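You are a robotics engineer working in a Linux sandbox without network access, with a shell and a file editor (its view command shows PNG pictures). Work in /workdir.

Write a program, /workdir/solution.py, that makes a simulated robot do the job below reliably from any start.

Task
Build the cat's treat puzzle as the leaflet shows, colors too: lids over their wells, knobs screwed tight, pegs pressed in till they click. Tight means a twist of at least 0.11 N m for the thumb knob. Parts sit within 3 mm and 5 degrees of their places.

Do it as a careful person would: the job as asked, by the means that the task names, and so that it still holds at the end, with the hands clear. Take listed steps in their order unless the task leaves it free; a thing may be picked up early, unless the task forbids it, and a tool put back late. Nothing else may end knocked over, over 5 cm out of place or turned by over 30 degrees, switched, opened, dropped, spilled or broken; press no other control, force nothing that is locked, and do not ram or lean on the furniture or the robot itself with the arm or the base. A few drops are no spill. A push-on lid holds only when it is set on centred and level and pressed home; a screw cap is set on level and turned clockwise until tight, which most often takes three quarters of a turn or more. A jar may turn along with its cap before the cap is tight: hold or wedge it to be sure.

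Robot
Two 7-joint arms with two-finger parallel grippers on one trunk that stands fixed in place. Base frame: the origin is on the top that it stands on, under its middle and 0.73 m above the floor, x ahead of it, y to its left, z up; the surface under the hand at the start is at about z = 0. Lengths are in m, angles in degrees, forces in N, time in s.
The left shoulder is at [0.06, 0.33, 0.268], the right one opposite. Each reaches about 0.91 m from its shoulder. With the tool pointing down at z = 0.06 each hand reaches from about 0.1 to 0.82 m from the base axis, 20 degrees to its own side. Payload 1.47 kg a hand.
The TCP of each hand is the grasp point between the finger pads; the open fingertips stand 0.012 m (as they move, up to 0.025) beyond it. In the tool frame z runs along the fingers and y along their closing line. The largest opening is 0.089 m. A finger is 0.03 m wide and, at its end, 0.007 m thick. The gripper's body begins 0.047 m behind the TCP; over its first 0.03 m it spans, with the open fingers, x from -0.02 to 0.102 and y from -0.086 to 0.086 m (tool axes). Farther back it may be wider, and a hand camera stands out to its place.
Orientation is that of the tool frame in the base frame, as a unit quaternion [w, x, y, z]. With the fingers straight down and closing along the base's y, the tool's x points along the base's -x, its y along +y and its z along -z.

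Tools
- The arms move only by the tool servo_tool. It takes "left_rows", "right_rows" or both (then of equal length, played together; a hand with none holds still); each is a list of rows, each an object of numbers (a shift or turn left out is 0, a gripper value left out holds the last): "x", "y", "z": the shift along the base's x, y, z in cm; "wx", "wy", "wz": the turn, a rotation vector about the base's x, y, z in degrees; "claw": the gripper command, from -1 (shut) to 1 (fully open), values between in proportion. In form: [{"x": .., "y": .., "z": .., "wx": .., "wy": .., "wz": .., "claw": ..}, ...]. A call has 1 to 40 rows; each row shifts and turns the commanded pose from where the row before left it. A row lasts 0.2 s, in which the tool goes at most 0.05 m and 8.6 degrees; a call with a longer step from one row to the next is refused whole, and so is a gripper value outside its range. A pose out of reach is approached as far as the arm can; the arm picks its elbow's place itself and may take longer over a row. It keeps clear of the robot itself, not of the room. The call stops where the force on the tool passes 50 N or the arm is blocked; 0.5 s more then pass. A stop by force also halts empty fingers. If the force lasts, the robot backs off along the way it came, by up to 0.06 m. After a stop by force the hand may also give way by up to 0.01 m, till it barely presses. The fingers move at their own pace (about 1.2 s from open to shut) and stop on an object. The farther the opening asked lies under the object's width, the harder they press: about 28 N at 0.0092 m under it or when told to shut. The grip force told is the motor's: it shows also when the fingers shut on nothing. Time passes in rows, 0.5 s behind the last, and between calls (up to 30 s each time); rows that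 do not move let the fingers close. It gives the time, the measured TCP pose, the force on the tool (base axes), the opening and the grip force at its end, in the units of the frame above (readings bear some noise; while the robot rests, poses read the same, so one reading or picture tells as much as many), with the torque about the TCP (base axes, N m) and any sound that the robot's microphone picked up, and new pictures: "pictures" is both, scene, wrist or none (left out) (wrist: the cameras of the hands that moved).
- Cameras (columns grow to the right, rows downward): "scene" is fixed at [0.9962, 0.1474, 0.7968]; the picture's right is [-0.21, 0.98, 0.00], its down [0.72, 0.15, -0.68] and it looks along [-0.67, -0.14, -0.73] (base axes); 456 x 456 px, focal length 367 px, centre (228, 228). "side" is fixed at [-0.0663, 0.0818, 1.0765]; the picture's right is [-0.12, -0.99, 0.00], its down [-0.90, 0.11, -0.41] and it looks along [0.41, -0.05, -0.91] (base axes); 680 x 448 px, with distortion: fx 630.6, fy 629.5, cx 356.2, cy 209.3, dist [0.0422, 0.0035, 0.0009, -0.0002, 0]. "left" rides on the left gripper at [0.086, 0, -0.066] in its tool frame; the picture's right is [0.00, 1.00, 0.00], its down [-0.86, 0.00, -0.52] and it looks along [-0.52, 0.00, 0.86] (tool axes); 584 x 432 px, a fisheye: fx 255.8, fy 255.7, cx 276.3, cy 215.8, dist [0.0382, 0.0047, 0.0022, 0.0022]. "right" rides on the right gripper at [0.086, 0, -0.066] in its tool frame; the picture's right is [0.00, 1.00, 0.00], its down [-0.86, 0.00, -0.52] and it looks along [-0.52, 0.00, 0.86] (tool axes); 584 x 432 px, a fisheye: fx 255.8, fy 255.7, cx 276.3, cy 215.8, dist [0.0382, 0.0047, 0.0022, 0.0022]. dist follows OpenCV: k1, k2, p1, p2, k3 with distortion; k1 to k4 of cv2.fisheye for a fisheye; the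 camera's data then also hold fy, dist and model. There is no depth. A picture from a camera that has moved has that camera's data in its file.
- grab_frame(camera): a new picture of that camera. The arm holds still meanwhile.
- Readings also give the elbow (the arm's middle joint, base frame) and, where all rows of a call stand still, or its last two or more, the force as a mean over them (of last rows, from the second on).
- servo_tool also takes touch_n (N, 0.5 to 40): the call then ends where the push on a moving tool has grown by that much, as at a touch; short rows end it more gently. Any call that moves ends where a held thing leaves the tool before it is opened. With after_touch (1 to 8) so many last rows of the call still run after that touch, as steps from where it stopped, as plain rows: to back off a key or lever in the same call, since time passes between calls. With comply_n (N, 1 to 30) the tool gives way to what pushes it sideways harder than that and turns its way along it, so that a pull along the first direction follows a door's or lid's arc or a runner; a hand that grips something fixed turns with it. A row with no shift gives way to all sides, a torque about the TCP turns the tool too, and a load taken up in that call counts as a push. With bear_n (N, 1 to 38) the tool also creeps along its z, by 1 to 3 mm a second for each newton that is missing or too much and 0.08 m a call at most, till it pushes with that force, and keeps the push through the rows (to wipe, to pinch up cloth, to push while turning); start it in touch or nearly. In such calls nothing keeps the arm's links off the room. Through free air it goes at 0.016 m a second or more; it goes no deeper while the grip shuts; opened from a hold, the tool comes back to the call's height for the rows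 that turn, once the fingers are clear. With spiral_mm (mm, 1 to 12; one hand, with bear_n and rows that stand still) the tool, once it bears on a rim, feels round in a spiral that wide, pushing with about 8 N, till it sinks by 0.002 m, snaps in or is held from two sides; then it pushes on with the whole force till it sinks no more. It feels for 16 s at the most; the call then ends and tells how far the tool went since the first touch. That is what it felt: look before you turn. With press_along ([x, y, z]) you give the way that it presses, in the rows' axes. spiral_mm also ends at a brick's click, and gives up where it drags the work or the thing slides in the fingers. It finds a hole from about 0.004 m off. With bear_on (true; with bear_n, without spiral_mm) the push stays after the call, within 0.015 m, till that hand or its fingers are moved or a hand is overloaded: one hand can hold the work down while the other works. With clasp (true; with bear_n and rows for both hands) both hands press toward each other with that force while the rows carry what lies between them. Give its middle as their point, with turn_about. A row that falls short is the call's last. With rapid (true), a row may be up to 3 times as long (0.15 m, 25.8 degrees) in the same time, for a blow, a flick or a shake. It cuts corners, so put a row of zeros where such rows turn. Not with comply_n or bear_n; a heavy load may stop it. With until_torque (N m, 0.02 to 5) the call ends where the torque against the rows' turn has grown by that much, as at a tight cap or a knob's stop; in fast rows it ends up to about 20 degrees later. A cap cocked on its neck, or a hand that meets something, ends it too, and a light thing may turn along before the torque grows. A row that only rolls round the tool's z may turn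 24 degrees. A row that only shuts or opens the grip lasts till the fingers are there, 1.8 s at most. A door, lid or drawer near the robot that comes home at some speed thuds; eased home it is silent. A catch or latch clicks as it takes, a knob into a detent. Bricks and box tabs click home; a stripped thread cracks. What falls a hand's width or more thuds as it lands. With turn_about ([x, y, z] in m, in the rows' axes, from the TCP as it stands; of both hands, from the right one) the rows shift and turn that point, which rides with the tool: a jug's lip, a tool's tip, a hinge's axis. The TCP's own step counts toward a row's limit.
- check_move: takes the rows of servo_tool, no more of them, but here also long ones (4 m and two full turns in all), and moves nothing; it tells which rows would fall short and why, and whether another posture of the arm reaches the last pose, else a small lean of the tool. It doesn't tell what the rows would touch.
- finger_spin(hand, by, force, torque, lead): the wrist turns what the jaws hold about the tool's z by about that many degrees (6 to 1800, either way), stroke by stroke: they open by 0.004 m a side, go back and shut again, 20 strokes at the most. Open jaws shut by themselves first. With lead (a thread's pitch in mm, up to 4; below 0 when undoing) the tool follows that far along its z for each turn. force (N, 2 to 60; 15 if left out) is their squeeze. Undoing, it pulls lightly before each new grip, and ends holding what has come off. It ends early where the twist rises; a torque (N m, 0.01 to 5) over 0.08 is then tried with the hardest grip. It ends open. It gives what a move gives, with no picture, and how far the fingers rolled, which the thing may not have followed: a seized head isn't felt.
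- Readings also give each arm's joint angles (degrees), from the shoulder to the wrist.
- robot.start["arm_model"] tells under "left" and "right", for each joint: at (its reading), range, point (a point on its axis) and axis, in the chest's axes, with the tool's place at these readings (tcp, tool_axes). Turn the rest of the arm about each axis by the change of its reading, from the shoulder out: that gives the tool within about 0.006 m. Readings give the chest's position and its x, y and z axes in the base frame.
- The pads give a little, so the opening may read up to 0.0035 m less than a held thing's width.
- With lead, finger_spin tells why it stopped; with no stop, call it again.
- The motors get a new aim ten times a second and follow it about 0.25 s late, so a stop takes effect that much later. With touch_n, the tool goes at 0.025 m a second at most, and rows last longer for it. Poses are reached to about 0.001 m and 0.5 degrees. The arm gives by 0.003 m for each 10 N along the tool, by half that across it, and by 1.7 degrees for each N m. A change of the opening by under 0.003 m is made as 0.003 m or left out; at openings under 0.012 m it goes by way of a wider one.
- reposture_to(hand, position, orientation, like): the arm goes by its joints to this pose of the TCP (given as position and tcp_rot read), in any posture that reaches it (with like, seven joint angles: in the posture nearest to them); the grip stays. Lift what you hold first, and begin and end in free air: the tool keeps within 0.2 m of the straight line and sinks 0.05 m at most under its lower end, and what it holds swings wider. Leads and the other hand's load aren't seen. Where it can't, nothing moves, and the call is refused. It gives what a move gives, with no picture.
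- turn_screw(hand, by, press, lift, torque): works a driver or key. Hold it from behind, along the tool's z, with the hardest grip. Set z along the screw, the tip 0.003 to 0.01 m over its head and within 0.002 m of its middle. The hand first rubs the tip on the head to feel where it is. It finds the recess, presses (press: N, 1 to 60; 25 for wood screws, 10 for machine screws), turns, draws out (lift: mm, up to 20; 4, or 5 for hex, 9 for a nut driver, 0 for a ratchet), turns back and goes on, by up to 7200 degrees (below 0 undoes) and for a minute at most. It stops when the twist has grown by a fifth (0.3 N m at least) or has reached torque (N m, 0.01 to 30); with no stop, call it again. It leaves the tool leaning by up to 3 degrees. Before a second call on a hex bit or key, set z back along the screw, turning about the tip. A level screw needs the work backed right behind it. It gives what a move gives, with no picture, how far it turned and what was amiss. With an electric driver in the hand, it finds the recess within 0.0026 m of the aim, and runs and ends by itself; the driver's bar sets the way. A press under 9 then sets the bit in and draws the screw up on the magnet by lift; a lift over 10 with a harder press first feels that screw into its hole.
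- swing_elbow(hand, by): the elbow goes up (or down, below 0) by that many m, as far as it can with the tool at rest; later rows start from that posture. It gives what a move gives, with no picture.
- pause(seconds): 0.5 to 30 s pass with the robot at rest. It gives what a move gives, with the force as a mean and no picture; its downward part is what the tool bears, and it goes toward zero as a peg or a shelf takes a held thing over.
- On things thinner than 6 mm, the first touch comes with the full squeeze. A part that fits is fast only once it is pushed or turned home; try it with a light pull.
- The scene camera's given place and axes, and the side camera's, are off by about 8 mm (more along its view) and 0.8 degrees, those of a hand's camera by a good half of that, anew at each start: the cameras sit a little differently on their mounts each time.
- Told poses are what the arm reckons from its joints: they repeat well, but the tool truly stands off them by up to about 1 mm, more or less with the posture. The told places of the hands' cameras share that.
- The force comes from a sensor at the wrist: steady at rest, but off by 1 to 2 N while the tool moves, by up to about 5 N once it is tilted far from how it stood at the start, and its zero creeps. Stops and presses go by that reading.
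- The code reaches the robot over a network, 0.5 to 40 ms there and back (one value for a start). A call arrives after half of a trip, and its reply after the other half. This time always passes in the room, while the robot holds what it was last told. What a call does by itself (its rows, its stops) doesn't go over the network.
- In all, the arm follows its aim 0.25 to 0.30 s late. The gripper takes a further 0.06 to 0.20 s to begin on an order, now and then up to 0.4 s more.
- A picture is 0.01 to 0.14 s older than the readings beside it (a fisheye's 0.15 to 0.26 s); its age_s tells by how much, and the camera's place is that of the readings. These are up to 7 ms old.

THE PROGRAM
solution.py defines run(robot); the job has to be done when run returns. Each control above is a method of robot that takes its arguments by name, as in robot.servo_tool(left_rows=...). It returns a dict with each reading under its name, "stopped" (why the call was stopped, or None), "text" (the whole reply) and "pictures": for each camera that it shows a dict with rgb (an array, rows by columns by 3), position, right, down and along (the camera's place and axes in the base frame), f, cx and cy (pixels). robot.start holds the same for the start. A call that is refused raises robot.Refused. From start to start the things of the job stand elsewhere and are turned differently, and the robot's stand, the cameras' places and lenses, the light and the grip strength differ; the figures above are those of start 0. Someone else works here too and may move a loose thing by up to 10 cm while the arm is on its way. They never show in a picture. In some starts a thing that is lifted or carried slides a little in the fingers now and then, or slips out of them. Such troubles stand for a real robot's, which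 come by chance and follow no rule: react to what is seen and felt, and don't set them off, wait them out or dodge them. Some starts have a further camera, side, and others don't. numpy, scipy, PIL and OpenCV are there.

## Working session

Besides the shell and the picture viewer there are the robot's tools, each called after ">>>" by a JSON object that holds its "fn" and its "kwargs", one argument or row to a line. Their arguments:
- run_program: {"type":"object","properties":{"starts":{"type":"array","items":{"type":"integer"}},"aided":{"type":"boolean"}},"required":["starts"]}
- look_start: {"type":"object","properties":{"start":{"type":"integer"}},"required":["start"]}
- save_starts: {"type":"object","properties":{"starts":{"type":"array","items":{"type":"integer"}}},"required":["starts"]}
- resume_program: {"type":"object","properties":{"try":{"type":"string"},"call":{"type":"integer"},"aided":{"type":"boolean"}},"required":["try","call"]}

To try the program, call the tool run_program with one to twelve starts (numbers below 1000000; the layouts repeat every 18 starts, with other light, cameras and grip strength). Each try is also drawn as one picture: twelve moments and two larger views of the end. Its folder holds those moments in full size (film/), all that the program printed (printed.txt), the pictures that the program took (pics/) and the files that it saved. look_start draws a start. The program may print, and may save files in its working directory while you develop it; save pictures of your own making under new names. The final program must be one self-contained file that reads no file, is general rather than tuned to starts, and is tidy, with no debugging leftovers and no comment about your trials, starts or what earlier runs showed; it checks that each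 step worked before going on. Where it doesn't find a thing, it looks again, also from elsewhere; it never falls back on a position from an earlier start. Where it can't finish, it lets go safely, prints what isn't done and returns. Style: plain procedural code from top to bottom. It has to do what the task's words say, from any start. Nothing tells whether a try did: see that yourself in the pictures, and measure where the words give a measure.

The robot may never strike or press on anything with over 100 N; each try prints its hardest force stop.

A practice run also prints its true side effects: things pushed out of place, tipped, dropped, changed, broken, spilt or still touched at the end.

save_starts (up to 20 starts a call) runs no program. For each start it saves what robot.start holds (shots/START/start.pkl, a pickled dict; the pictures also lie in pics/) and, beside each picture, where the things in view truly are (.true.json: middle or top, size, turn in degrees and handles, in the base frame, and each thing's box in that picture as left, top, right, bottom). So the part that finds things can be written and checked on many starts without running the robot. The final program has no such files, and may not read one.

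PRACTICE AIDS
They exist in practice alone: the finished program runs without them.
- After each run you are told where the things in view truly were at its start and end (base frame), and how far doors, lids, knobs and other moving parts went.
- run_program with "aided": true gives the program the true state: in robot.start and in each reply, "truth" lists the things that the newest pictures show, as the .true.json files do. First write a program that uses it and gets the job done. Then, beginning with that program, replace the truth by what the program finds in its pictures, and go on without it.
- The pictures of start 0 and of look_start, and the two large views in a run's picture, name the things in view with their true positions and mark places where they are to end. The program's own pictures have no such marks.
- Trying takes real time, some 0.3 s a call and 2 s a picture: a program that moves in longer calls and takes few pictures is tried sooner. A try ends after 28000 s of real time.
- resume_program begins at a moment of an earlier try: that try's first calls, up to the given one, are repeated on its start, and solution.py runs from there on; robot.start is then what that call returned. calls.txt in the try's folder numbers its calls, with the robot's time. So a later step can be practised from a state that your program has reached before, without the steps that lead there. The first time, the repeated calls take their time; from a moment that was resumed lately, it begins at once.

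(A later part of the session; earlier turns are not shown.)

```bash
cd /workdir/w && sed -n 420,900p /workdir/solution.py
```

```text
        if move(hand, pose, step=0.01, swing=4.0) or near(hand, pose, 0.0004, 0.4):
            break


def near(hand, pose, shift=0.004, rotation=2.0):
    return close_to(tool_pose(hand), pose, shift, rotation)


def backed(pose, distance):
    """The pose drawn back along the fingers."""
    return shifted(pose, -distance * pose[1][:, 2])


def set_opening(hand, opening):
    command("servo_tool", **{f"{hand}_rows": [{"claw": claw_for(opening)}]})


def push(hand, force):
    """Presses straight down in steps, till the force is reached or something has clicked home, and eases off.

    Under such a load the arm gives way outward, so each step leans in, and takes out what is left of that.
    """
    start, rest = tool_pose(hand)[0], reading(hand, "contact_force")
    inward = unit((state["shoulder"][hand] - start) * [1, 1, 0])
    aim, load = start, np.zeros(3)
    while load[2] < (SEATING_FORCE if "snap" in state["heard"] else force) and start[2] - aim[2] < 0.05:
        step = (start - tool_pose(hand)[0] + ARM_GIVE * load) * [1, 1, 0] + PUSH_STEP * (0.4 * inward - UP)
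        if play(hand, [as_row(step, np.zeros(3))]):
            return
        aim, load = aim + step, reading(hand, "contact_force") - rest
    play(hand, [as_row((tool_pose(hand)[0] - aim) / 3, np.zeros(3))] * 3)


def raise_elbow(hand):
    """Swings the elbow back up where the arm has let it sink, lest the posture drift to the joints' ends."""
    usual = easy_joints(hand, tool_pose(hand))
    sunk = 0.0 if usual is None else arm_at(hand, usual)[1][3, 2] - reading(hand, "elbow")[2]
    if sunk > 0.01:
        command("swing_elbow", hand=hand, by=float(sunk + 0.003))


def winding(hand, start, end):
    """Poses from start to end that blend the hand's lean, and turn it the way round that its last joint allows."""
    goal = easy_joints(hand, end)
    if goal is None:
        return [end]
    tools = [arm_at(hand, joints)[0] for joints in np.linspace(reading(hand, "joint angles"), goal, 9)]
    yaws = np.unwrap([yaw_of(tool) for tool in tools], period=360)
    ends = [np.r_[pose[0], turn_between(plumbed(pose)[1], pose[1]), yaw] for pose, yaw in zip((start, end), yaws[::8])]
    between = np.linspace(*ends, 2 + int(abs(yaws[-1] - yaws[0]) / 60))[1:-1]
    return [(values[:3], turn(values[3:6]) @ pointing(values[6])) for values in between] + [end]


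# ---------------------------------------------------------------- cameras

def as_view(hand, picture):
    """A hand camera's picture, with the hands' poses and openings and the camera's pose that follows from them."""
    view = dict(picture, hand=hand, hands={name: (tool_pose(name), opening_of(name)) for name in HANDS})
    return mounted(view, state["mount"][hand])


def mounted(view, mount):
    """The view with its camera off its nominal place by a shift and a turn in the camera's own axes."""
    nominal = chained(view["hands"][view["hand"]][0], (CAMERA_IN_TOOL, CAMERA_TURN))
    return dict(view, pose=chained(nominal, nudged((np.zeros(3), np.eye(3)), mount)))


def shoot(hand):
    command("pause", seconds=0.6)
    return as_view(hand, command("grab_frame", camera=hand)["pictures"][hand])


def fisheye_gain(view, angle):
    return np.polyval(np.r_[view["dist"][::-1], 1.0], angle ** 2)


def pixels_of(view, points):
    local = (np.asarray(points) - view["pose"][0]) @ view["pose"][1]
    radius = np.hypot(local[..., 0], local[..., 1]) + 1e-12
    angle = np.arctan2(radius, local[..., 2])
    scale = (angle * fisheye_gain(view, angle) / radius)[..., None]
    return local[..., :2] * scale * [view["f"], view["fy"]] + [view["cx"], view["cy"]]


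def rays_of(view, pixels):
    flat = (np.asarray(pixels, float) - [view["cx"], view["cy"]]) / [view["f"], view["fy"]]
    radius = np.linalg.norm(flat, axis=-1, keepdims=True) + 1e-12
    angle = radius
    for _ in range(6):
        angle = radius / fisheye_gain(view, angle)
    return np.concatenate([flat / radius * np.sin(angle), np.cos(angle)], -1) @ view["pose"][1].T


def points_at_height(view, pixels, z):
    rays = rays_of(view, pixels)
    return view["pose"][0] + rays * ((z - view["pose"][0][2]) / np.minimum(rays[..., 2:], -1e-3))


def paint_hull(mask, view, points, value=1):
    """Fills the outline of those points that lie before the camera."""
    points = points[unit(points - view["pose"][0]) @ view["pose"][1][:, 2] > 0.1]
    if len(points) > 2:
        cv2.fillConvexPoly(mask, cv2.convexHull(np.round(pixels_of(view, points)).astype(np.int32)), value)


def open_pixels(view, margin=3, parts=()):
    """The pixels inside the lens circle that neither the camera's own hand nor the given parts hide."""
    height, width = view["rgb"].shape[:2]
    rows, columns = np.mgrid[:height, :width]
    hidden = (np.hypot(columns - view["cx"], rows - view["cy"]) > 1.1 * view["f"]).astype(np.uint8)
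    tool, opening = view["hands"][view["hand"]]
    for low, high in hand_boxes(opening)[:11]:
        paint_hull(hidden, view, placed(tool, box_points(low, high, 0.02)))
    for part in parts:
        for _, points in KINDS[part["kind"]]["pieces"]:
            paint_hull(hidden, view, placed(part["pose"], points))
    hidden[[0, -1]] = 1
    hidden[:, [0, -1]] = 1
    return cv2.dilate(hidden, np.ones((2 * margin + 1,) * 2, np.uint8)) == 0


def sampled(image, pixels):
    """The image at these pixels, interpolated; 0 outside."""
    if not pixels.size:
        return np.zeros(pixels.shape[:-1] + image.shape[2:], np.float32)
    grid = pixels.astype(np.float32).reshape(len(pixels), -1, 2)
    values = cv2.remap(np.asarray(image, np.float32), grid, None, cv2.INTER_LINEAR)
    return values.reshape(pixels.shape[:-1] + image.shape[2:])


def edges_near(image, pixels, normals, reach):
    """Where the image rises most steeply along each normal, how steeply, and whether within reach."""
    offsets = np.arange(-reach - 0.5, reach + 0.51, 0.5)
    profile = sampled(image, pixels[:, None] + offsets[:, None] * normals[:, None])
    slope = profile[:, 2:] - profile[:, :-2]
    best = slope.argmax(1)
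    inner = np.clip(best, 1, slope.shape[1] - 2)
    before, peak, after = (slope[np.arange(len(best)), inner + k] for k in (-1, 0, 1))
    fine = np.clip(0.5 * (before - after) / np.minimum(before - 2 * peak + after, -1e-9), -1, 1)
    return pixels + (offsets[inner + 1] + 0.5 * fine)[:, None] * normals, peak, best == inner


def looking_at(target, distance, yaw, pitch):
    """The tool's pose that puts the target in the middle of its camera's picture."""
    rotation = pointing(yaw, pitch)
    return np.asarray(target) - rotation @ (CAMERA_IN_TOOL + distance * CAMERA_AXIS), rotation


# ---------------------------------------------------------------- wooden plates with holes: the base and the rack

def rim_of(centre, half, shape):
    """Points on the rim of an opening, and the directions from there onto the wood."""
    if shape == "round":
        outward = ring(1.0, count=24)
        return outward * half + [*centre, 0], outward
    half = np.r_[np.ones(2) * half, 0]
    sides = ring(1.0, count=4).round()
    along = np.linspace(-0.7, 0.7, 6) if half[1] < 0.05 else np.linspace(-0.9, 0.9, 30)
    points = [(side + s * np.cross(UP, side)) * half + [*centre, 0] for side in sides for s in along]
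    return np.array(points), np.repeat(sides, len(along), 0)


def rims_of(plate):
    rims = [rim_of(*opening) for opening in plate[1]]
    points, outward = rim_of((0, 0), plate[0], "square")
    rims.append((points, -outward))
    return np.vstack([rim[0] for rim in rims]), np.vstack([rim[1] for rim in rims])


def wood_at(plate, xy):
    """1 where a point in the plane of the plate's top lies on its wood, else 0."""
    wood = (np.abs(xy) < plate[0]).all(-1)
    for centre, half, shape in plate[1]:
        wood &= np.linalg.norm(xy - centre, ord=2 if shape == "round" else np.inf, axis=-1) > half
    return wood.astype(np.float32)


def red_of(view):
    """The picture's red, which sets wood off best. Where it is burnt out, green and then blue carry it on."""
    red, green, blue = np.moveaxis(view["rgb"].astype(np.float32), 2, 0)
    burnt_red, burnt_green = (np.clip((channel - 240) / 10, 0, 1) for channel in (red, green))
    return red + 1.2 * burnt_red * np.maximum(green - 205, 0) + 1.6 * burnt_green * np.maximum(blue - 190, 0)


def detail_of(image, weight, blur=6):
    """The image less its local mean, where it has weight."""
    mean = cv2.GaussianBlur(image * weight, (0, 0), blur) / (cv2.GaussianBlur(weight, (0, 0), blur) + 1e-3)
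    return (image - mean) * weight


def match_plate(view, plate, centre, span, yaws, heights):
    """The pose at which the plate's pattern of holes best matches the picture, and how well."""
    cell = 0.002
    redness = np.log(red_of(view) + 12)
    usable = open_pixels(view, margin=10)
    reach = np.arange(-96, 97) * cell
    local = np.stack(np.meshgrid(reach, reach, indexing="ij"), -1)
    patterns = []
    for yaw in yaws:
        xy = local @ turn(0, 0, yaw)[:2, :2]
        patterns.append(detail_of(wood_at(plate, xy), (np.abs(xy) < plate[0] + 0.008).all(-1).astype(np.float32)))
    wide = np.arange(-96 - int(span / cell), 97 + int(span / cell)) * cell
    best = (None, -1.0)
    for z in heights:
        grid = np.stack(np.meshgrid(centre[0] + wide, centre[1] + wide, [z], indexing="ij"), -1)[:, :, 0]
        pixels = pixels_of(view, grid)
        detail = np.tanh(3 * detail_of(sampled(redness, pixels), sampled(usable, pixels)))
        for yaw, pattern in zip(yaws, patterns):
            scores = cv2.matchTemplate(detail, pattern, cv2.TM_CCORR) / (pattern ** 2).sum()
            i, j = np.unravel_index(scores.argmax(), scores.shape)
            if scores[i, j] > best[1]:
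                best = ((grid[i + 96, j + 96], turn(0, 0, yaw)), float(scores[i, j]))
    return best


def rim_edges(view, pose, rims, reach, usable):
    """The rim points that show as an edge in the picture: (points, their pixels, the edges' normals)."""
    points, outward = rims
    pixels = pixels_of(view, placed(pose, points))
    along = unit(pixels_of(view, placed(pose, points + 1e-4 * np.cross(outward, UP))) - pixels)
    normals = along[:, ::-1] * [1, -1]
    normals *= np.sign(((pixels_of(view, placed(pose, points + 1e-4 * outward)) - pixels) * normals).sum(1))[:, None]
    red = cv2.GaussianBlur(red_of(view), (0, 0), 0.7)
    found, slope, within = edges_near(red, pixels, normals, reach)
    keep = within & (slope > 1 + 0.05 * sampled(red, found + 2 * normals)) & (sampled(usable, pixels) > 0.99)
    return points[keep], found[keep], normals[keep]


def rim_errors(view, pose, edges):
    points, found, normals = edges
    return ((pixels_of(view, placed(pose, points)) - found) * normals).sum(1)


def fit_rims(views, pose, rims, usable, reaches, stiffness):
    """Moves the pose till the rims lie on the pictures' edges; gives it and, for each picture, the edges that agree."""
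    def errors(change):
        misses = [rim_errors(view, nudged(pose, change), found) for view, found in zip(views, edges)]
        return np.concatenate(misses + [change * stiffness])

    change = np.zeros(6)
    for reach in reaches:
        edges = [rim_edges(view, nudged(pose, change), rims, reach, mask) for view, mask in zip(views, usable)]
        change = least_squares(errors, change, loss="cauchy", f_scale=max(0.3, reach / 6), x_scale=1e-3, max_nfev=25).x
    pose = nudged(pose, change)
    return pose, [tuple(column[np.abs(rim_errors(view, pose, found)) < 0.7] for column in found)
                  for view, found in zip(views, edges)]


def fit_mount(hand, sightings):
    """Solves for the camera's place on its hand, the base's pose as this arm reckons it, and how far light bleeds."""
    def errors(values):
        pose = nudged(state["base"], values[6:12])
        misses = [rim_errors(mounted(view, values[:6]), pose, edges) - 1000 * values[12] for view, edges in sightings]
        return np.concatenate(misses + [values[:6] * 20, values[9:11] * 1000])

    fit = least_squares(errors, np.zeros(13), loss="soft_l1", f_scale=0.3, x_scale=1e-3)
    state["mount"][hand] = fit.x[:6]
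    return nudged(state["base"], fit.x[6:12]), float(np.median(np.abs(fit.fun)))


def sight_base(view):
    """The base's rims in a picture from a camera that may not be calibrated yet, or None."""
    (position, rotation), yaw = state["base"], heading(state["base"][1][:, 0])
    pose, score = match_plate(view, BASE, position, 0.03, yaw + np.arange(-3, 3.1, 1.5),
                             position[2] + np.arange(-0.012, 0.0121, 0.004))
    pose, (edges,) = fit_rims([view], pose, rims_of(BASE), [open_pixels(view, margin=14)], (6, 4, 3, 2), 10)
    return (pose, edges) if len(edges[0]) > 150 else None


# ---------------------------------------------------------------- keeping clear of things

def solid(pose, centre, half, is_round=False):
    """A box, or a cylinder about z, with its middle at a point of the given frame."""
    return (placed(pose, np.array(centre, float)), pose[1]), np.array(half, float), is_round


def distance_to(body, points):
    (position, rotation), half, is_round = body
    local = (points - position) @ rotation
    if is_round:
        over = np.c_[np.hypot(local[:, 0], local[:, 1]) - half[0], np.abs(local[:, 2]) - half[2]]
    else:
        over = np.abs(local) - half
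    return np.linalg.norm(np.maximum(over, 0), axis=1) + np.minimum(over.max(1), 0)


def ground():
    """What parts may lie on: the table, the mat and the base."""
    return [solid(state["board"], (0, 0, -MAT_THICKNESS - 0.1), (3, 3, 0.1)),
            solid(state["board"], (0, 0, -0.05), (*MAT_HALF, 0.05)),
            solid(state["base"], (0, 0, -0.05), (*BASE[0], 0.05))]


def leaflet_pose():
    return chained(state["board"], (LEAFLET_FOOT, turn(0, LEAFLET_LEAN, 0)))


def leaflet_solids(niche=0.0):
    """The leaflet and the space that it overhangs, less a niche at both sides."""
    return [solid(leaflet_pose(), (0.006, 0, 0.153), (0.006, LEAFLET_HALF, 0.155)),
            solid(leaflet_pose(), (0.05, 0, 0.153), (0.05, LEAFLET_HALF - niche, 0.155)),
            solid(state["board"], (0.35, 0, 0.07), (0.05, LEAFLET_HALF - niche, 0.09))]


def uprights():
    """The studs, the camera pole and the arms' own columns."""
    room = (np.zeros(3), np.eye(3))
    bodies = [solid(state["base"], (*xy, 0), (0.005, 0.005, STUD_HEIGHT), True) for xy in STUDS]
    bodies.append(solid(room, (0, 0, 0.4), (0.06, 0.06, 0.4), True))
    for x, y, z in state["shoulder"].values():
        bodies += [solid(room, (x, y, 0), (0.065, 0.065, 0.02), True), solid(room, (x, y, 0), (0.048, 0.048, z), True),
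                   solid(room, (x, y, z), (0.08, 0.08, 0.08), True)]
    return bodies


def racks():
    return [solid(state["board"], top - [0, 0, 0.02], (*half, 0.02))
            for top, half in ((RACK_TOP, RACK[0]), (STAND_TOP, STAND_HALF))]


def solids_of(part):
    return [solid(part["pose"], *body) for body in KINDS[part["kind"]]["solids"]]


def obstacles(*ignored, niche=0.0):
    """What stands on the ground: the fixed things, and all parts that are not in a hand but for the ignored ones."""
    skipped = [*ignored, *state["held"].values()]
    parts = [part for part in state["parts"] if not any(part is other for other in skipped)]
    return (racks() + leaflet_solids(niche) + uprights() + [solid(state["board"], *box) for box in GEAR]
            + [body for part in parts for body in solids_of(part)])


def hand_solids(tool, opening):
    return [solid(tool, (low + high) / 2, np.abs(high - low) / 2) for low, high in hand_boxes(opening)]


def surroundings(hand, *ignored):
    """All that a hand has to keep clear of; till the parts are found, also wherever they might be."""
    other = OTHER[hand]
    bodies = ground() + obstacles(*ignored) + hand_solids(tool_pose(other), opening_of(other))
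    if other in state["held"]:
        bodies += solids_of(state["held"][other])
    if not state["surveyed"]:
        bodies.append(solid(state["board"], (0, 0, 0), (1, 1, TALLEST_LOOSE)))
    return bodies


@functools.lru_cache(maxsize=64)
def hand_points(opening):
    boxes = hand_boxes(opening)
    return np.vstack([box_points(low, high, 0.006 if k < 4 else 0.014 if k < 14 else 0.03)
                      for k, (low, high) in enumerate(boxes)])


def clearance(points, bodies, enough=0.05):
    """The least distance between the points and the bodies, up to what is enough."""
    low, high = points.min(0) - enough, points.max(0) + enough
    least = enough
    for body in bodies:
        extent = np.abs(body[0][1]) @ body[1]
        if (body[0][0] + extent > low).all() and (body[0][0] - extent < high).all():
            least = min(least, distance_to(body, points).min())
    return least


def moving_points(hand, opening=None):
    """The hand, as it is or opened this far, and what it holds, in the tool frame."""
    points = hand_points(opening_of(hand))
    if opening is not None:
        points = np.vstack([points, hand_points(opening)])
    part = state["held"].get(hand)
    if part is not None:
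        points = np.vstack([points, placed(part["grip"], KINDS[part["kind"]]["outline"])])
    return points


def along(poses, step=0.02, swing=10.0):
    """Closely spaced poses on the straight lines through the given ones."""
    for start, end in zip(poses, poses[1:]):
        shift, rotation = end[0] - start[0], turn_between(start[1], end[1])
        count = 1 + int(max(np.linalg.norm(shift) / step, np.linalg.norm(rotation) / swing))
        for share in np.arange(1, count + 1) / count:
            yield start[0] + share * shift, turn(share * rotation) @ start[1]


def route(hand, goal, opening):
    """The lowest clear way to the goal, up, over and down, if need be with the hand plumb: its room and its poses."""
    start, points, bodies = tool_pose(hand), moving_points(hand, opening), surroundings(hand)
    lowest = min(start[0][2], goal[0][2])
    best = (-np.inf, None)
    for plumb in (False, True):
        for height in np.arange(lowest, max(0.36, lowest + 0.01), 0.015):
            first, last = (shifted(pose, UP * max(0.0, height - pose[0][2])) for pose in (start, goal))
            if best[0] > 0.005 and min(posture_room(hand, first), posture_room(hand, last)) < 0:
                break
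            over = ([first, plumbed(first), *winding(hand, plumbed(first), plumbed(last)), last] if plumb
                    else [first, *winding(hand, first, last)])
            room = ROUTE_ROOM
            for pose in itertools.chain([first, last], along(over)):
                room = min(room, clearance(placed(pose, points), bodies, ROUTE_ROOM))
                if room <= best[0] + 0.001 * np.sign(best[0]):
                    break
            else:
                best = (room, over + [goal])
            if best[0] > ROUTE_ROOM - 0.001:
                break
        if best[0] > 0.005:
            break
    return best


def go(hand, goal, opening=None):
    """Follows the route to the goal, by touch if it is tight; tells why it stopped early, or None."""
    raise_elbow(hand)
    room, poses = route(hand, goal, opening)
    if room < clearance(placed(tool_pose(hand), moving_points(hand)), surroundings(hand), 0.0) - 0.003:
        return "no clear way"
    step, swing = (0.025, 7.0) if hand in state["held"] else (0.04, 8.0)
    care = {} if room > 0.002 else {"touch_n": 2 * TOUCH}
    return move(hand, *poses, step=step, swing=swing, opening=opening, **care)


def travel(hand, goal, opening=None):
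    """Takes the hand to the goal, if need be from a fresh posture; tells whether it got there."""
    if not go(hand, goal, opening) and not near(hand, goal):
        park(hand)
        go(hand, goal, opening)
    return near(hand, goal)


def posture_room(hand, pose):
    """How far the tightest joint stays from its end at this pose, in the usual posture."""
    joints = easy_joints(hand, pose)
    return -90.0 if joints is None else joint_room(hand, joints)


def effort(hand, pose):
    """How far the arm's joints have to turn to get to the pose."""
    joints = easy_joints(hand, pose)
    return np.inf if joints is None else float(np.abs(joints - reading(hand, "joint angles")).max())


def park(hand):
    """Takes the hand out of the other's way, to its own end of the board, with the arm in its usual posture."""
    goal = (state["shoulder"][hand] * [1, 1, 0] + [0.34, 0.10 * SIDE[hand], 0.30], pointing(180))
    if not near(hand, goal, 0.02, 10):
        go(hand, goal)
        raise_elbow(hand)
    if effort(hand, goal) > 70 and tool_pose(hand)[0][2] > 0.2:
        x, y, z, w = Rotation.from_matrix(goal[1]).as_quat()
        with contextlib.suppress(state["robot"].Refused):
            command("reposture_to", hand=hand, position=goal[0].tolist(), orientation=[w, x, y, z],
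                    like=easy_joints(hand, goal).tolist())


def hidden_from(position, target, bodies):
    sight = np.linspace(position, target + unit(position - target) * 0.015, 40)
    return clearance(sight, bodies, 0.01) < 0.003


def viewpoints(hand, target, distance, ignored=(), pitches=(-20, 0, 15), apart_from=None):
    """Clear poses from which the hand's camera sees the target, the handiest first."""
    points, bodies, screens = moving_points(hand), surroundings(hand), obstacles(*ignored)
    options = []
    for yaw, pitch in itertools.product(range(0, 360, 30), pitches):
        pose = looking_at(target, distance, yaw, pitch)
        camera = placed(pose, CAMERA_IN_TOOL)
        if clearance(placed(pose, points), bodies, 0.02) >= 0.02 and posture_room(hand, pose) > 8:
            cost = effort(hand, pose) + 300 * hidden_from(camera, np.asarray(target), screens)
            if apart_from is not None:
                parallax = angle_between(camera - target, placed(apart_from, CAMERA_IN_TOOL) - target)
                cost += 0.5 * turn_apart(pose, apart_from) + 12 * max(0.0, 35 - parallax)
            options.append((cost, pose))
    return [pose for _, pose in sorted(options, key=lambda option: option[0])]


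# ---------------------------------------------------------------- finding the base and the board

def find_base(views):
    """Sets the base's rough pose from the picture that shows it best; tells whether one does."""
    heights = [MAT_THICKNESS + BASE_THICKNESS]
```

```bash
cd /workdir/w && sed -n 900,1380p /workdir/solution.py
```

```text
    heights = [MAT_THICKNESS + BASE_THICKNESS]
    matches = [match_plate(view, BASE, (0.4, 0.0), 0.3, np.arange(0, 360, 4), heights) for view in views]
    pose, score = max(matches, key=lambda match: match[1])
    state["base"] = pose
    state["board"] = shifted(pose, -UP * BASE_THICKNESS)
    return score > 0.4


def calibrate(hand):
    """Looks at the base from several sides to find where the hand's camera really sits.

    Gives the base's pose as this arm reckons it and the pictures, or None.
    """
    sightings = []
    tours = [(0, -22, 0.26), (50, 18, 0.27), (100, -25, 0.22), (170, -12, 0.25), (110, 20, 0.28), (60, -10, 0.22),
             (20, 5, 0.28), (140, -15, 0.28)]
    for yaw, pitch, distance in tours:
        yaw = SIDE[hand] * yaw + heading(state["base"][1][:, 0])
        pose = looking_at(state["base"][0], distance, yaw, pitch)
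        if posture_room(hand, pose) > 5 and travel(hand, pose):
            view = shoot(hand)
            sighting = sight_base(view)
            if sighting is not None:
                sightings.append((view, sighting[1]))
        if len(sightings) >= 5:
            pose, error = fit_mount(hand, sightings)
            if error < 0.35:
                return pose, [mounted(view, state["mount"][hand]) for view, _ in sightings]
    return None


def find_board(hand):
    """Sets the board's pose from its peg rack; tells whether the rack was seen."""
    guess = placed(state["board"], RACK_TOP)
    yaw = heading(state["base"][1][:, 0])
    for distance in (0.26, 0.34):
        for pose in viewpoints(hand, guess, distance, pitches=(-20,))[:3]:
            if not travel(hand, pose):
                continue
            view = shoot(hand)
            rack, score = match_plate(view, RACK, guess, 0.12, yaw + np.arange(-30, 31, 2), [guess[2]])
            rack, (edges,) = fit_rims([view], rack, rims_of(RACK), [open_pixels(view)], (4, 3, 2),
                                      np.array([0, 0, 3e3, 1e5, 1e5, 0]))
            if score > 0.4 and len(edges[0]) > 100:
                state["board"] = chained((rack[0] * [1, 1, 0] + guess * UP, rack[1]), (-RACK_TOP, np.eye(3)))
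                return True
    return False


def begin(robot):
    start = robot.start
    state.clear()
    state.update({"robot": robot, "reading": start, "parts": [], "held": {}, "surveyed": False,
                  "lost at": None, "heard": "", "failed grasps": [],
                  "faults": (robot.Refused, ValueError, cv2.error),
                  "balance": {hand: (0.0, 0.0, 130.0) for hand in HANDS},
                  "mount": {hand: np.zeros(6) for hand in HANDS},
                  "chest": (np.array(start["chest position"]), np.array(start["chest axes"]).T)})
    state["shoulder"] = {hand: arm_at(hand, np.zeros(7))[1][0] for hand in HANDS}


# ---------------------------------------------------------------- seeing the parts

def mat_pixels(view):
    """Pixels that show the mat, but for the few on parts that lie there."""
    grid = box_points((*(0.015 - MAT_HALF), 0.001), (*(MAT_HALF - 0.015), 0.001), 0.01)
    points = placed(state["board"], grid)
    points = points[np.linalg.norm(points - view["pose"][0], axis=1) < 0.4]
    pixels = pixels_of(view, points[in_sight(view, points, ground()[2:] + racks() + leaflet_solids())])
    return pixels[sampled(open_pixels(view), pixels) > 0.9]


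def tints_of(view):
    """For each colour, how surely each pixel shows it (0 to 255). The blue mat sets the white balance."""
    if "tints" not in view:
        smooth = cv2.GaussianBlur(view["rgb"].astype(np.float32), (0, 0), 0.8) + 3
        r, b, light = np.log(smooth[..., 0] / smooth[..., 1]), np.log(smooth[..., 2] / smooth[..., 1]), smooth.mean(2)
        mat = mat_pixels(view)
        if len(mat) > 300:
            state["balance"][view["hand"]] = (np.median(sampled(r, mat)) + 0.2, np.median(sampled(b, mat)) - 0.165,
                                              np.percentile(sampled(light, mat), 75))
        red_cast, blue_cast, level = state["balance"][view["hand"]]
        r, b, light = r - red_cast, b - blue_cast, light / level
        rules = {"teal": (np.interp(light, (0.8, 1.4), (-0.45, -0.13)) - r, 0.04 - 0.2 * r - abs(b), 0.16 - abs(b)),
                 "green": (-0.14 - r, -0.23 - b),
                 "orange": (r - 0.40, -0.30 - b, r + 0.32 * b - 0.2, light - 0.3),
                 "red": (r - 0.42, b + 0.22, 0.42 - b),
                 "yellow": (-0.33 - r - b, r + 0.16, 0.02 - 0.32 * b - r, -0.28 - b),
                 "blue": (b - 0.25, -0.04 - r, b + 0.6 * r - 0.11),
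                 "purple": (b - 0.2, r - 0.02, b - 0.7 * r),
                 "white": (0.1 - abs(r), 0.1 - abs(b), (light - 0.42) / 3),
                 "brown": (r - 0.1, 0.02 - b, 0.56 - r, 1.5 * (r + 0.6 * b - 0.07), (0.95 - light) / 3),
                 "wood": (r - 0.04, -0.1 - b, 0.38 - r, b + 0.65)}
        view["tints"] = {name: np.clip(128 + 2040 * np.minimum.reduce(rule), 0, 255).astype(np.uint8)
                         for name, rule in rules.items()}
        view["glare"] = np.clip(10 * (smooth.max(2) - 235), 0, 204).astype(np.uint8)
        view["soft"] = cv2.GaussianBlur(view["rgb"].astype(np.float32), (0, 0), 0.6)
    return view["tints"]


def crosses(body, origin, points):
    """Whether the line of sight from the origin to each point passes through the body."""
    (position, rotation), half, is_round = body
    half = half - 0.0008
    start, ray = (origin - position) @ rotation, (points - origin) @ rotation + 1e-12
    first, second = (-half - start) / ray, (half - start) / ray
    enter, leave = np.minimum(first, second).max(1), np.maximum(first, second).min(1)
    if is_round:
        square = (ray[:, :2] ** 2).sum(1)
        middle = -(ray[:, :2] @ start[:2]) / square
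        spread = np.sqrt(np.maximum(middle ** 2 - (start[:2] @ start[:2] - half[0] ** 2) / square, 0))
        enter, leave = np.maximum(enter, middle - spread), np.minimum(leave, middle + spread)
    return np.maximum(enter, 0) < np.minimum(leave, 1)


def screens_for(view, part):
    """What can stand between the camera and the part, which may be another guess at a known one."""
    origin, middle = view["pose"][0], middle_of(part)
    unsure = [other for other in state["parts"]
              if other.get("doubted") or other["kind"] == part["kind"] and apart(other, part) < 0.017]
    bodies = ground()[1:] + obstacles(*unsure)
    for hand, (tool, opening) in view["hands"].items():
        boxes = hand_solids(tool, opening + 0.002)[:11 if hand == view["hand"] else None]
        bodies += [(pose, half + 0.001, False) for pose, half, _ in boxes]
    sight = np.linspace(origin, middle, 16)
    return [body for body in bodies if distance_to(body, sight).min() < 0.07]


def in_sight(view, points, screens):
    pixels = pixels_of(view, points)
    seen = (np.linalg.norm(pixels - [view["cx"], view["cy"]], axis=1) < 1.1 * view["f"])
    seen &= ((pixels > 3) & (pixels < np.array(view["rgb"].shape[1::-1]) - 4)).all(1)
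    for body in screens:
        seen &= ~crosses(body, view["pose"][0], points)
    return seen


def contour_of(view, part, screens):
    """The part's visible outlines and hole rims, as (colour, is a hole, points, outward normals)."""
    kind, pose = KINDS[part["kind"]], part["pose"]
    loops = [(colour, False, points) for colour, points in kind["pieces"]]
    above = (view["pose"][0] - middle_of(part)) @ pose[1][:, 2]
    loops += [(None, True, ring(radius) + centre) for centre, radius in kind["holes"]
              if above * np.sign(centre[2] - kind["middle"][2]) > 0.03]
    screens = screens + solids_of(part)
    contour = []
    for colour, is_hole, points in loops:
        pixels = pixels_of(view, placed(pose, points))
        hull = cv2.convexHull(pixels.astype(np.float32), returnPoints=False)[:, 0]
        hull = np.r_[hull, hull[0]]
        length = np.r_[0, np.cumsum(np.linalg.norm(np.diff(pixels[hull], axis=0), axis=1))]
        stops = np.linspace(0, length[-1], int(np.clip(length[-1] / 3, 10, 90)), endpoint=False)
        here, ahead = (np.stack([np.interp(stops + s, length, points[hull, k]) for k in range(3)], -1)
                       for s in (0.1, 0.3))
        normals = unit(pixels_of(view, placed(pose, ahead)) - pixels_of(view, placed(pose, here)))[:, ::-1] * [1, -1]
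        seen = in_sight(view, placed(pose, here), screens)
        contour.append((colour or part["colour"], is_hole, here[seen], normals[seen] * (-1 if is_hole else 1)))
    return [loop for loop in contour if len(loop[2])]


def edge_profiles(view, part, screens, offsets):
    """The contour's points, pixels and normals, and along each normal the slope and its trust as the part's edge."""
    tints, wider, found = tints_of(view), np.arange(offsets[0] - 2.5, offsets[-1] + 2.6, 0.5), []
    for colour, is_hole, points, normals in contour_of(view, part, screens):
        pixels = pixels_of(view, placed(part["pose"], points))
        lines = pixels[:, None] + wider[:, None] * normals[:, None]
        shades = sampled(view["soft"], lines)
        tint = np.maximum(sampled(tints[colour], lines), sampled(view["glare"], lines) * (colour in GLOSSY)) / 255
        change = (shades[:, 2:] - shades[:, :-2])[:, 4:-4]
        slope = np.maximum(-change.sum(2), 0) / 1.7 if is_hole else np.linalg.norm(change, axis=2)
        contrast = np.tanh(slope / (3 + 0.1 * shades[:, 5:-5].mean(2)))
        inside, outside = np.maximum(tint[:, :-10], tint[:, 2:-8]), np.minimum(tint[:, 8:-2], tint[:, 10:])
        trust = contrast * (0.25 + 0.75 * inside) * (1 if is_hole else 1 - 0.6 * outside)
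        found.append((points, pixels, normals, slope, trust))
    return [np.concatenate(column) for column in zip(*found)]


def common_shift(normals, trust, offsets):
    """How far along each normal the edge lies for that shift of the whole contour which suits most."""
    steps = np.arange(offsets[1], offsets[-1])
    shifts = np.stack(np.meshgrid(steps, steps), -1).reshape(-1, 2)
    shifts = shifts[np.linalg.norm(shifts, axis=1) <= offsets[-2]]
    broad = cv2.GaussianBlur(trust.astype(np.float32), (13, 1), 2.0)
    columns = np.round(2 * (shifts @ normals.T - offsets[0])).astype(int)
    support = broad[np.arange(len(normals)), columns].sum(1) * (1 - 0.1 * (shifts ** 2).sum(1) / offsets[-1] ** 2)
    return normals @ shifts[support.argmax()]


def contour_edges(view, part, screens, reach):
    """For each contour point the best edge along its normal: (points, edge pixels, normals, trust)."""
    offsets = np.arange(-reach - 0.5, reach + 0.6, 0.5)
    profiles = edge_profiles(view, part, screens, offsets)
    if not profiles:
        return np.zeros((0, 3)), np.zeros((0, 2)), np.zeros((0, 2)), np.zeros(0)
    points, pixels, normals, slope, trust = profiles
    trust = trust * (slope >= np.roll(slope, 1, 1)) * (slope >= np.roll(slope, -1, 1))
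    trust[:, [0, -1]] = 0
    expected = common_shift(normals, trust, offsets)[:, None] if reach > 3 else 0
    best = (trust * np.exp(-0.5 * ((offsets - expected) / 3) ** 2))[:, 1:-1].argmax(1) + 1
    rows = np.arange(len(best))
    before, peak, after = (slope[rows, best + k] for k in (-1, 0, 1))
    fine = np.clip(0.5 * (before - after) / np.minimum(before - 2 * peak + after, -1e-9), -1, 1)
    return points, pixels + (offsets[best] + 0.5 * fine)[:, None] * normals, normals, trust[rows, best]


def middle_of(part):
    return placed(part["pose"], KINDS[part["kind"]]["middle"])


def apart(first, second):
    return np.linalg.norm(middle_of(first) - middle_of(second))


def fitted(part, views, reaches=(8, 5, 3, 2), slack=(0.02, 0.02, 0.02, 30, 30, 30), axes=(UPRIGHT, UPRIGHT)):
    """The part moved till its contour lies on the pictures' edges, with the share that does as its score.

    slack tells how far its middle may be off and it may be turned, along the first and about the second axes.
    The evidence, unlike the score, grows with each detail that is expected and found.
    """
    middle = KINDS[part["kind"]]["middle"]
    start = (middle_of(part), part["pose"][1])
    stiffness = 1.5 / np.r_[slack[:3], np.radians(slack[3:])]
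    screens = [screens_for(view, part) for view in views]

    def pose_for(change):
        return chained(nudged(start, np.r_[axes[0] @ change[:3], axes[1] @ change[3:]]), (-middle, np.eye(3)))

    def misses(change):
        return np.concatenate([rim_errors(view, pose_for(change), found[:3]) for view, found in zip(views, edges)])

    change = np.zeros(6)
    for reach in reaches:
        edges = [contour_edges(view, dict(part, pose=pose_for(change)), bodies, reach)
                 for view, bodies in zip(views, screens)]
        trust = np.concatenate([found[3] for found in edges])
        for _ in range(4):
            errors = misses(change)
            slopes = np.stack([(misses(change + step) - errors) / 1e-5 for step in 1e-5 * np.eye(6)], 1)
            weights = trust ** 2 / (1 + (errors / (0.25 * reach)) ** 2)
            change = change - np.linalg.solve(slopes.T @ (weights[:, None] * slopes) + np.diag(stiffness ** 2),
                                              slopes.T @ (weights * errors) + stiffness ** 2 * change)
    agree = trust * np.exp(-0.5 * misses(change) ** 2)
    scores = [share.sum() / (len(share) + 10) for share in np.split(agree, np.cumsum([len(e[3]) for e in edges])[:-1])]
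    return dict(part, pose=pose_for(change), score=float(agree.sum() / (len(agree) + 10)), scores=scores,
                evidence=float((agree - LEAST_SCORE).sum()))


def turned(part, rotation):
    """The part turned about the middle of its coloured body, in its own axes."""
    heart = KINDS[part["kind"]]["heart"]
    return dict(part, pose=chained(part["pose"], (heart - rotation @ heart, rotation)))


def score_of(fit):
    return fit["score"]


def best_fit(part, views):
    """The best fit of the part and of those turns of it that look alike; a poor one may be of a part that leans."""
    turns = [UPRIGHT] + KINDS[part["kind"]]["alike"]
    if abs(part["pose"][1][2, 2]) < 0.7 and not part.get("ends_known"):
        turns += [rotation @ ON_HEAD for rotation in turns]
    fits = [fitted(turned(part, rotation), views, slack=(0.02, 0.02, 0.004, 10, 10, 30)) for rotation in turns]
    best = max(fits, key=lambda fit: fit["evidence"] + 2 * (fit is fits[0]))
    while len(views) > 1 and best["score"] < GOOD_SCORE:
        tilts = [np.zeros(3), *25 * np.eye(3), *-25 * np.eye(3)]
        leaning = max((fitted(turned(best, turn(tilt)), views) for tilt in tilts), key=score_of)
        if leaning["score"] < best["score"] + 0.04:
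            break
        best = leaning
    return best


def levelled(kind, rotation):
    """The nearest rotation at which such a part stands or lies level."""
    axis = rotation[:, 2]
    if abs(axis[2]) < 0.7 and KINDS[kind]["solids"][0][2]:
        return turn_onto(axis, axis * [1, 1, 0]) @ rotation
    axis = rotation[:, np.abs(rotation[2]).argmax()]
    return turn_onto(axis, axis * UP) @ rotation


def resting(kind, rotation, spot):
    """The pose of a part that is turned so and rests with its middle over a spot on the floor."""
    shape = KINDS[kind]
    return spot - rotation @ shape["middle"] * [1, 1, 0] - UP * (shape["outline"] @ rotation.T)[:, 2].min(), rotation


def fitted_across(part, view, axes, slack=(0.003, 0.003, 0.3, 0.3, 0.3)):
    """The part fitted to one picture, which tells its place across the line of sight but not its distance.

    The line of sight lies near the plane of the first and third of the axes. slack tells how far the part
    may be off across it, in and out of that plane, and turned about each axis.
    """
    sight = unit(middle_of(part) - view["pose"][0])
    across = unit(np.cross(axes[:, 1], sight))
    return fitted(part, [view], (8, 4, 3, 2), (*slack[:2], 0.00005, *slack[2:]),
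                  (np.array([across, np.cross(sight, across), sight]).T, axes))


def share_seen(view, part):
    points = placed(part["pose"], KINDS[part["kind"]]["outline"])
    return in_sight(view, points, screens_for(view, part)).mean()


# ---------------------------------------------------------------- finding the parts

def floor_under(point):
    """The height of the table, the mat, the base or the peg rack under the point."""
    tops = [(body[0][0][2] + body[1][2], body) for body in ground() + racks()[:1]]
    return max(top for top, body in tops if distance_to(body, np.array([[*point[:2], top - 0.001]]))[0] < 0)


def leans_at(point):
    """The tilts that a part may have here: none, or outward over an edge of the mat nearby."""
    local = placed(inverse(state["board"]), point)[:2]
    leans = [np.eye(3)]
    for k in np.flatnonzero(np.abs(np.abs(local) - MAT_HALF) < 0.03):
        leans.append(turn(15 * np.sign(local[k]) * np.cross(UP, state["board"][1][:, k])))
    return leans


def paint_body(mask, view, part, value=1):
    for _, points in KINDS[part["kind"]]["body"]:
        paint_hull(mask, view, placed(part["pose"], points), value)


def overlap(view, part, mask, usable):
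    """How well the part's coloured body covers a mask, where the picture is usable."""
    drawn = np.zeros(mask.shape, np.uint8)
    paint_body(drawn, view, part)
    x, y, width, height = cv2.boundingRect(drawn)
    window = np.s_[max(y - 5, 0):y + height + 5, max(x - 5, 0):x + width + 5]
    drawn, mask = (drawn[window] > 0) & usable[window], mask[window] > 0
    return (drawn & mask).sum() / ((drawn | mask).sum() + 20)


def guesses_at(view, pixel, kind, colour, rest, yaws):
    """The ways in which such a part could rest with the middle of its coloured body at this pixel."""
    shape = KINDS[kind]
    height = (rest @ shape["heart"])[2] - (shape["outline"] @ rest.T)[:, 2].min()
    spot = points_at_height(view, pixel, state["board"][0][2] + height)
    for k, lean in enumerate(leans_at(spot)):
        floor = state["board"][0][2] - 0.002 if k else floor_under(spot)
        for yaw in yaws:
            rotation = lean @ turn(0, 0, yaw) @ rest
            position = points_at_height(view, pixel, floor + height) - rotation @ shape["heart"]
            yield {"kind": kind, "colour": colour, "pose": (position, rotation)}


def varied(guesses, count):
    """The first few guesses whose orientations differ clearly."""
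    chosen = []
    for guess in guesses:
        if len(chosen) < count and all(turn_apart(guess["pose"], other["pose"]) > 14 for other in chosen):
            chosen.append(guess)
    return chosen


def in_work_area(point):
    x, y, _ = placed(inverse(state["board"]), point)
    return -MAT_HALF[0] - 0.09 < x < MAT_HALF[0] + 0.19 and -MAT_HALF[1] - 0.2 < y < MAT_HALF[1] + 0.09


def merit(part):
    return part["score"] + 0.3 * part["cover"]


def candidates_in(view, kind, colour, fallen):
    """Unknown parts of this kind and colour that the picture shows; fallen ones may lie in any way."""
    shape, usable = KINDS[kind], open_pixels(view)
    mask = (np.any([tints_of(view)[tint or colour] > 128 for tint, _ in shape["body"]], 0) & usable).astype(np.uint8)
    mask = cv2.morphologyEx(cv2.morphologyEx(mask, cv2.MORPH_OPEN, np.ones((2, 2))), cv2.MORPH_CLOSE, np.ones((3, 3)))
    for part in state["parts"]:
        if not part.get("doubted"):
            paint_body(mask, view, part, 0)
    mask = cv2.morphologyEx(mask, cv2.MORPH_OPEN, np.ones((3, 3)))
    _, labels, stats, centres = cv2.connectedComponentsWithStats(mask)
    standing = leaflet_solids() + uprights()
    found = []
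    for k in 1 + np.argsort(-stats[1:, cv2.CC_STAT_AREA])[:25]:
        spot = points_at_height(view, centres[k], state["board"][0][2] + shape["height"] / 3)
        distance = np.linalg.norm(spot - view["pose"][0])
        size = stats[k, cv2.CC_STAT_AREA] * (distance / view["f"]) ** 2 / shape["area"]
        if not (0.15 < size < 4 and distance < 0.5 and in_work_area(spot) and in_sight(view, spot[None], standing)[0]):
            continue
        blob = np.argwhere(labels == k)[:, ::-1].astype(float)
        spread = np.linalg.svd(blob - centres[k], full_matrices=False)
        lengthwise = spread[2][0] * spread[1][0] / np.sqrt(len(blob))
        seeds = [centres[k]] + ([centres[k] + lengthwise, centres[k] - lengthwise] if size > 1.3 else [])
        fits = []
        for rest in shape["rests"][:None if fallen else 1]:
            guesses = [guess for seed in seeds for guess in guesses_at(view, seed, kind, colour, *rest)]
            for guess in guesses:
                guess["cover"] = overlap(view, guess, mask, usable)
            guesses = sorted((guess for guess in guesses if guess["cover"] > 0.2), key=lambda guess: -guess["cover"])
            fits += [fitted(guess, [view], (8, 4, 2), (0.02, 0.02, 0.002, 4, 4, 30))
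                     for guess in varied(guesses, 12 if kind == "drum" else 6)]
        for fit in fits:
            fit["cover"] = overlap(view, fit, mask, usable)
        found += sorted(fits, key=merit)[-1:]
    return [part for part in found if part["cover"] > 0.3 and part["score"] > 0.2]


def loose_parts(kind, colour):
    return [part for part in state["parts"] if (part["kind"], part["colour"]) == (kind, colour) and "seat" not in part]


def forget(part):
    state["parts"] = [other for other in state["parts"] if other is not part]


def missing(kind, colour):
    sure = [part for part in state["parts"] if (part["kind"], part["colour"]) == (kind, colour)
            and not part.get("doubted")]
    return KINDS[kind]["colours"].count(colour) - len(sure)


def convincing(fit):
    return fit["score"] > LEAST_SCORE and min(sorted(fit["scores"])[-2:]) > 0.7 * LEAST_SCORE


def take_stock(views, fallen=False):
    """Looks for all missing parts in the pictures, and enters those that fit in two of them or more."""
    for kind, colour in dict.fromkeys((kind, colour) for kind in KINDS for colour in KINDS[kind]["colours"]):
        if missing(kind, colour) <= 0:
            continue
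        doubted = [part for part in loose_parts(kind, colour) if part.get("doubted")]
        guesses = sorted((part for view in views for part in candidates_in(view, kind, colour, fallen)),
                         key=merit, reverse=True)
        seen, fits = [], []
        for part in [dict(part, cover=0.3) for part in doubted] + guesses:
            if len(seen) < 8 and sum(apart(part, other) < 0.015 for other in seen) < 2 + len(doubted):
                seen.append(part)
                showing = sorted((view for view in views if share_seen(view, part) > 0.5),
                                 key=lambda view: np.linalg.norm(view["pose"][0] - middle_of(part)))
                fits += [best_fit(part, showing[:3])] if len(showing) > 1 else []
        for fit in sorted(fits, key=merit, reverse=True):
            taken = any(distance_to(body, middle_of(fit)[None])[0] < 0.002
                        for part in state["parts"] if not part.get("doubted") for body in solids_of(part))
            if missing(kind, colour) > 0 and convincing(fit) and not taken:
                doubted.sort(key=lambda part: apart(part, fit))
                if doubted:
                    forget(doubted.pop(0))
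                state["parts"].append({key: fit[key] for key in ("kind", "colour", "pose", "score")})


def doubt(part):
    """Marks a part that is not where it was seen last."""
    part["doubted"] = True
    state["lost at"] = middle_of(part)


def notice(view, but):
    """Checks the other loose parts near the camera against a new picture, and doubts those that have gone."""
    for part in state["parts"]:
        if "seat" in part or part is but or part.get("doubted") or part["score"] < GOOD_SCORE:
            continue
        if np.linalg.norm(middle_of(part) - view["pose"][0]) < 0.3 and share_seen(view, part) > 0.7:
            if fitted(part, [view], (4, 2), (0.002, 0.002, 0.001, 3, 3, 5))["score"] < 0.6 * LEAST_SCORE:
                doubt(part)


def look_at(hand, target, distance, **options):
    """A picture of the target from a handy viewpoint, or None."""
    for farther, pitches in ((0.0, options.pop("pitches", (-20, 0, 15))), (0.06, (-35, -10, 25)), (0.14, (-35, 0, 25))):
        for pose in viewpoints(hand, target, distance + farther, pitches=pitches, **options)[:3]:
            if travel(hand, pose):
                return shoot(hand)
    return None


def tour(hand):
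    """Pictures of the hand's end of the board."""
    spots = [(-0.12, 0.22), (-0.06, 0.40), (0.13, 0.38), (0.10, 0.20)]
    views = [look_at(hand, placed(state["board"], (x, SIDE[hand] * y, 0)), 0.27, pitches=(-25,)) for x, y in spots]
    return [view for view in views if view is not None]


def survey():
    """Calibrates both cameras and finds the board and the parts; tells whether that worked."""
```

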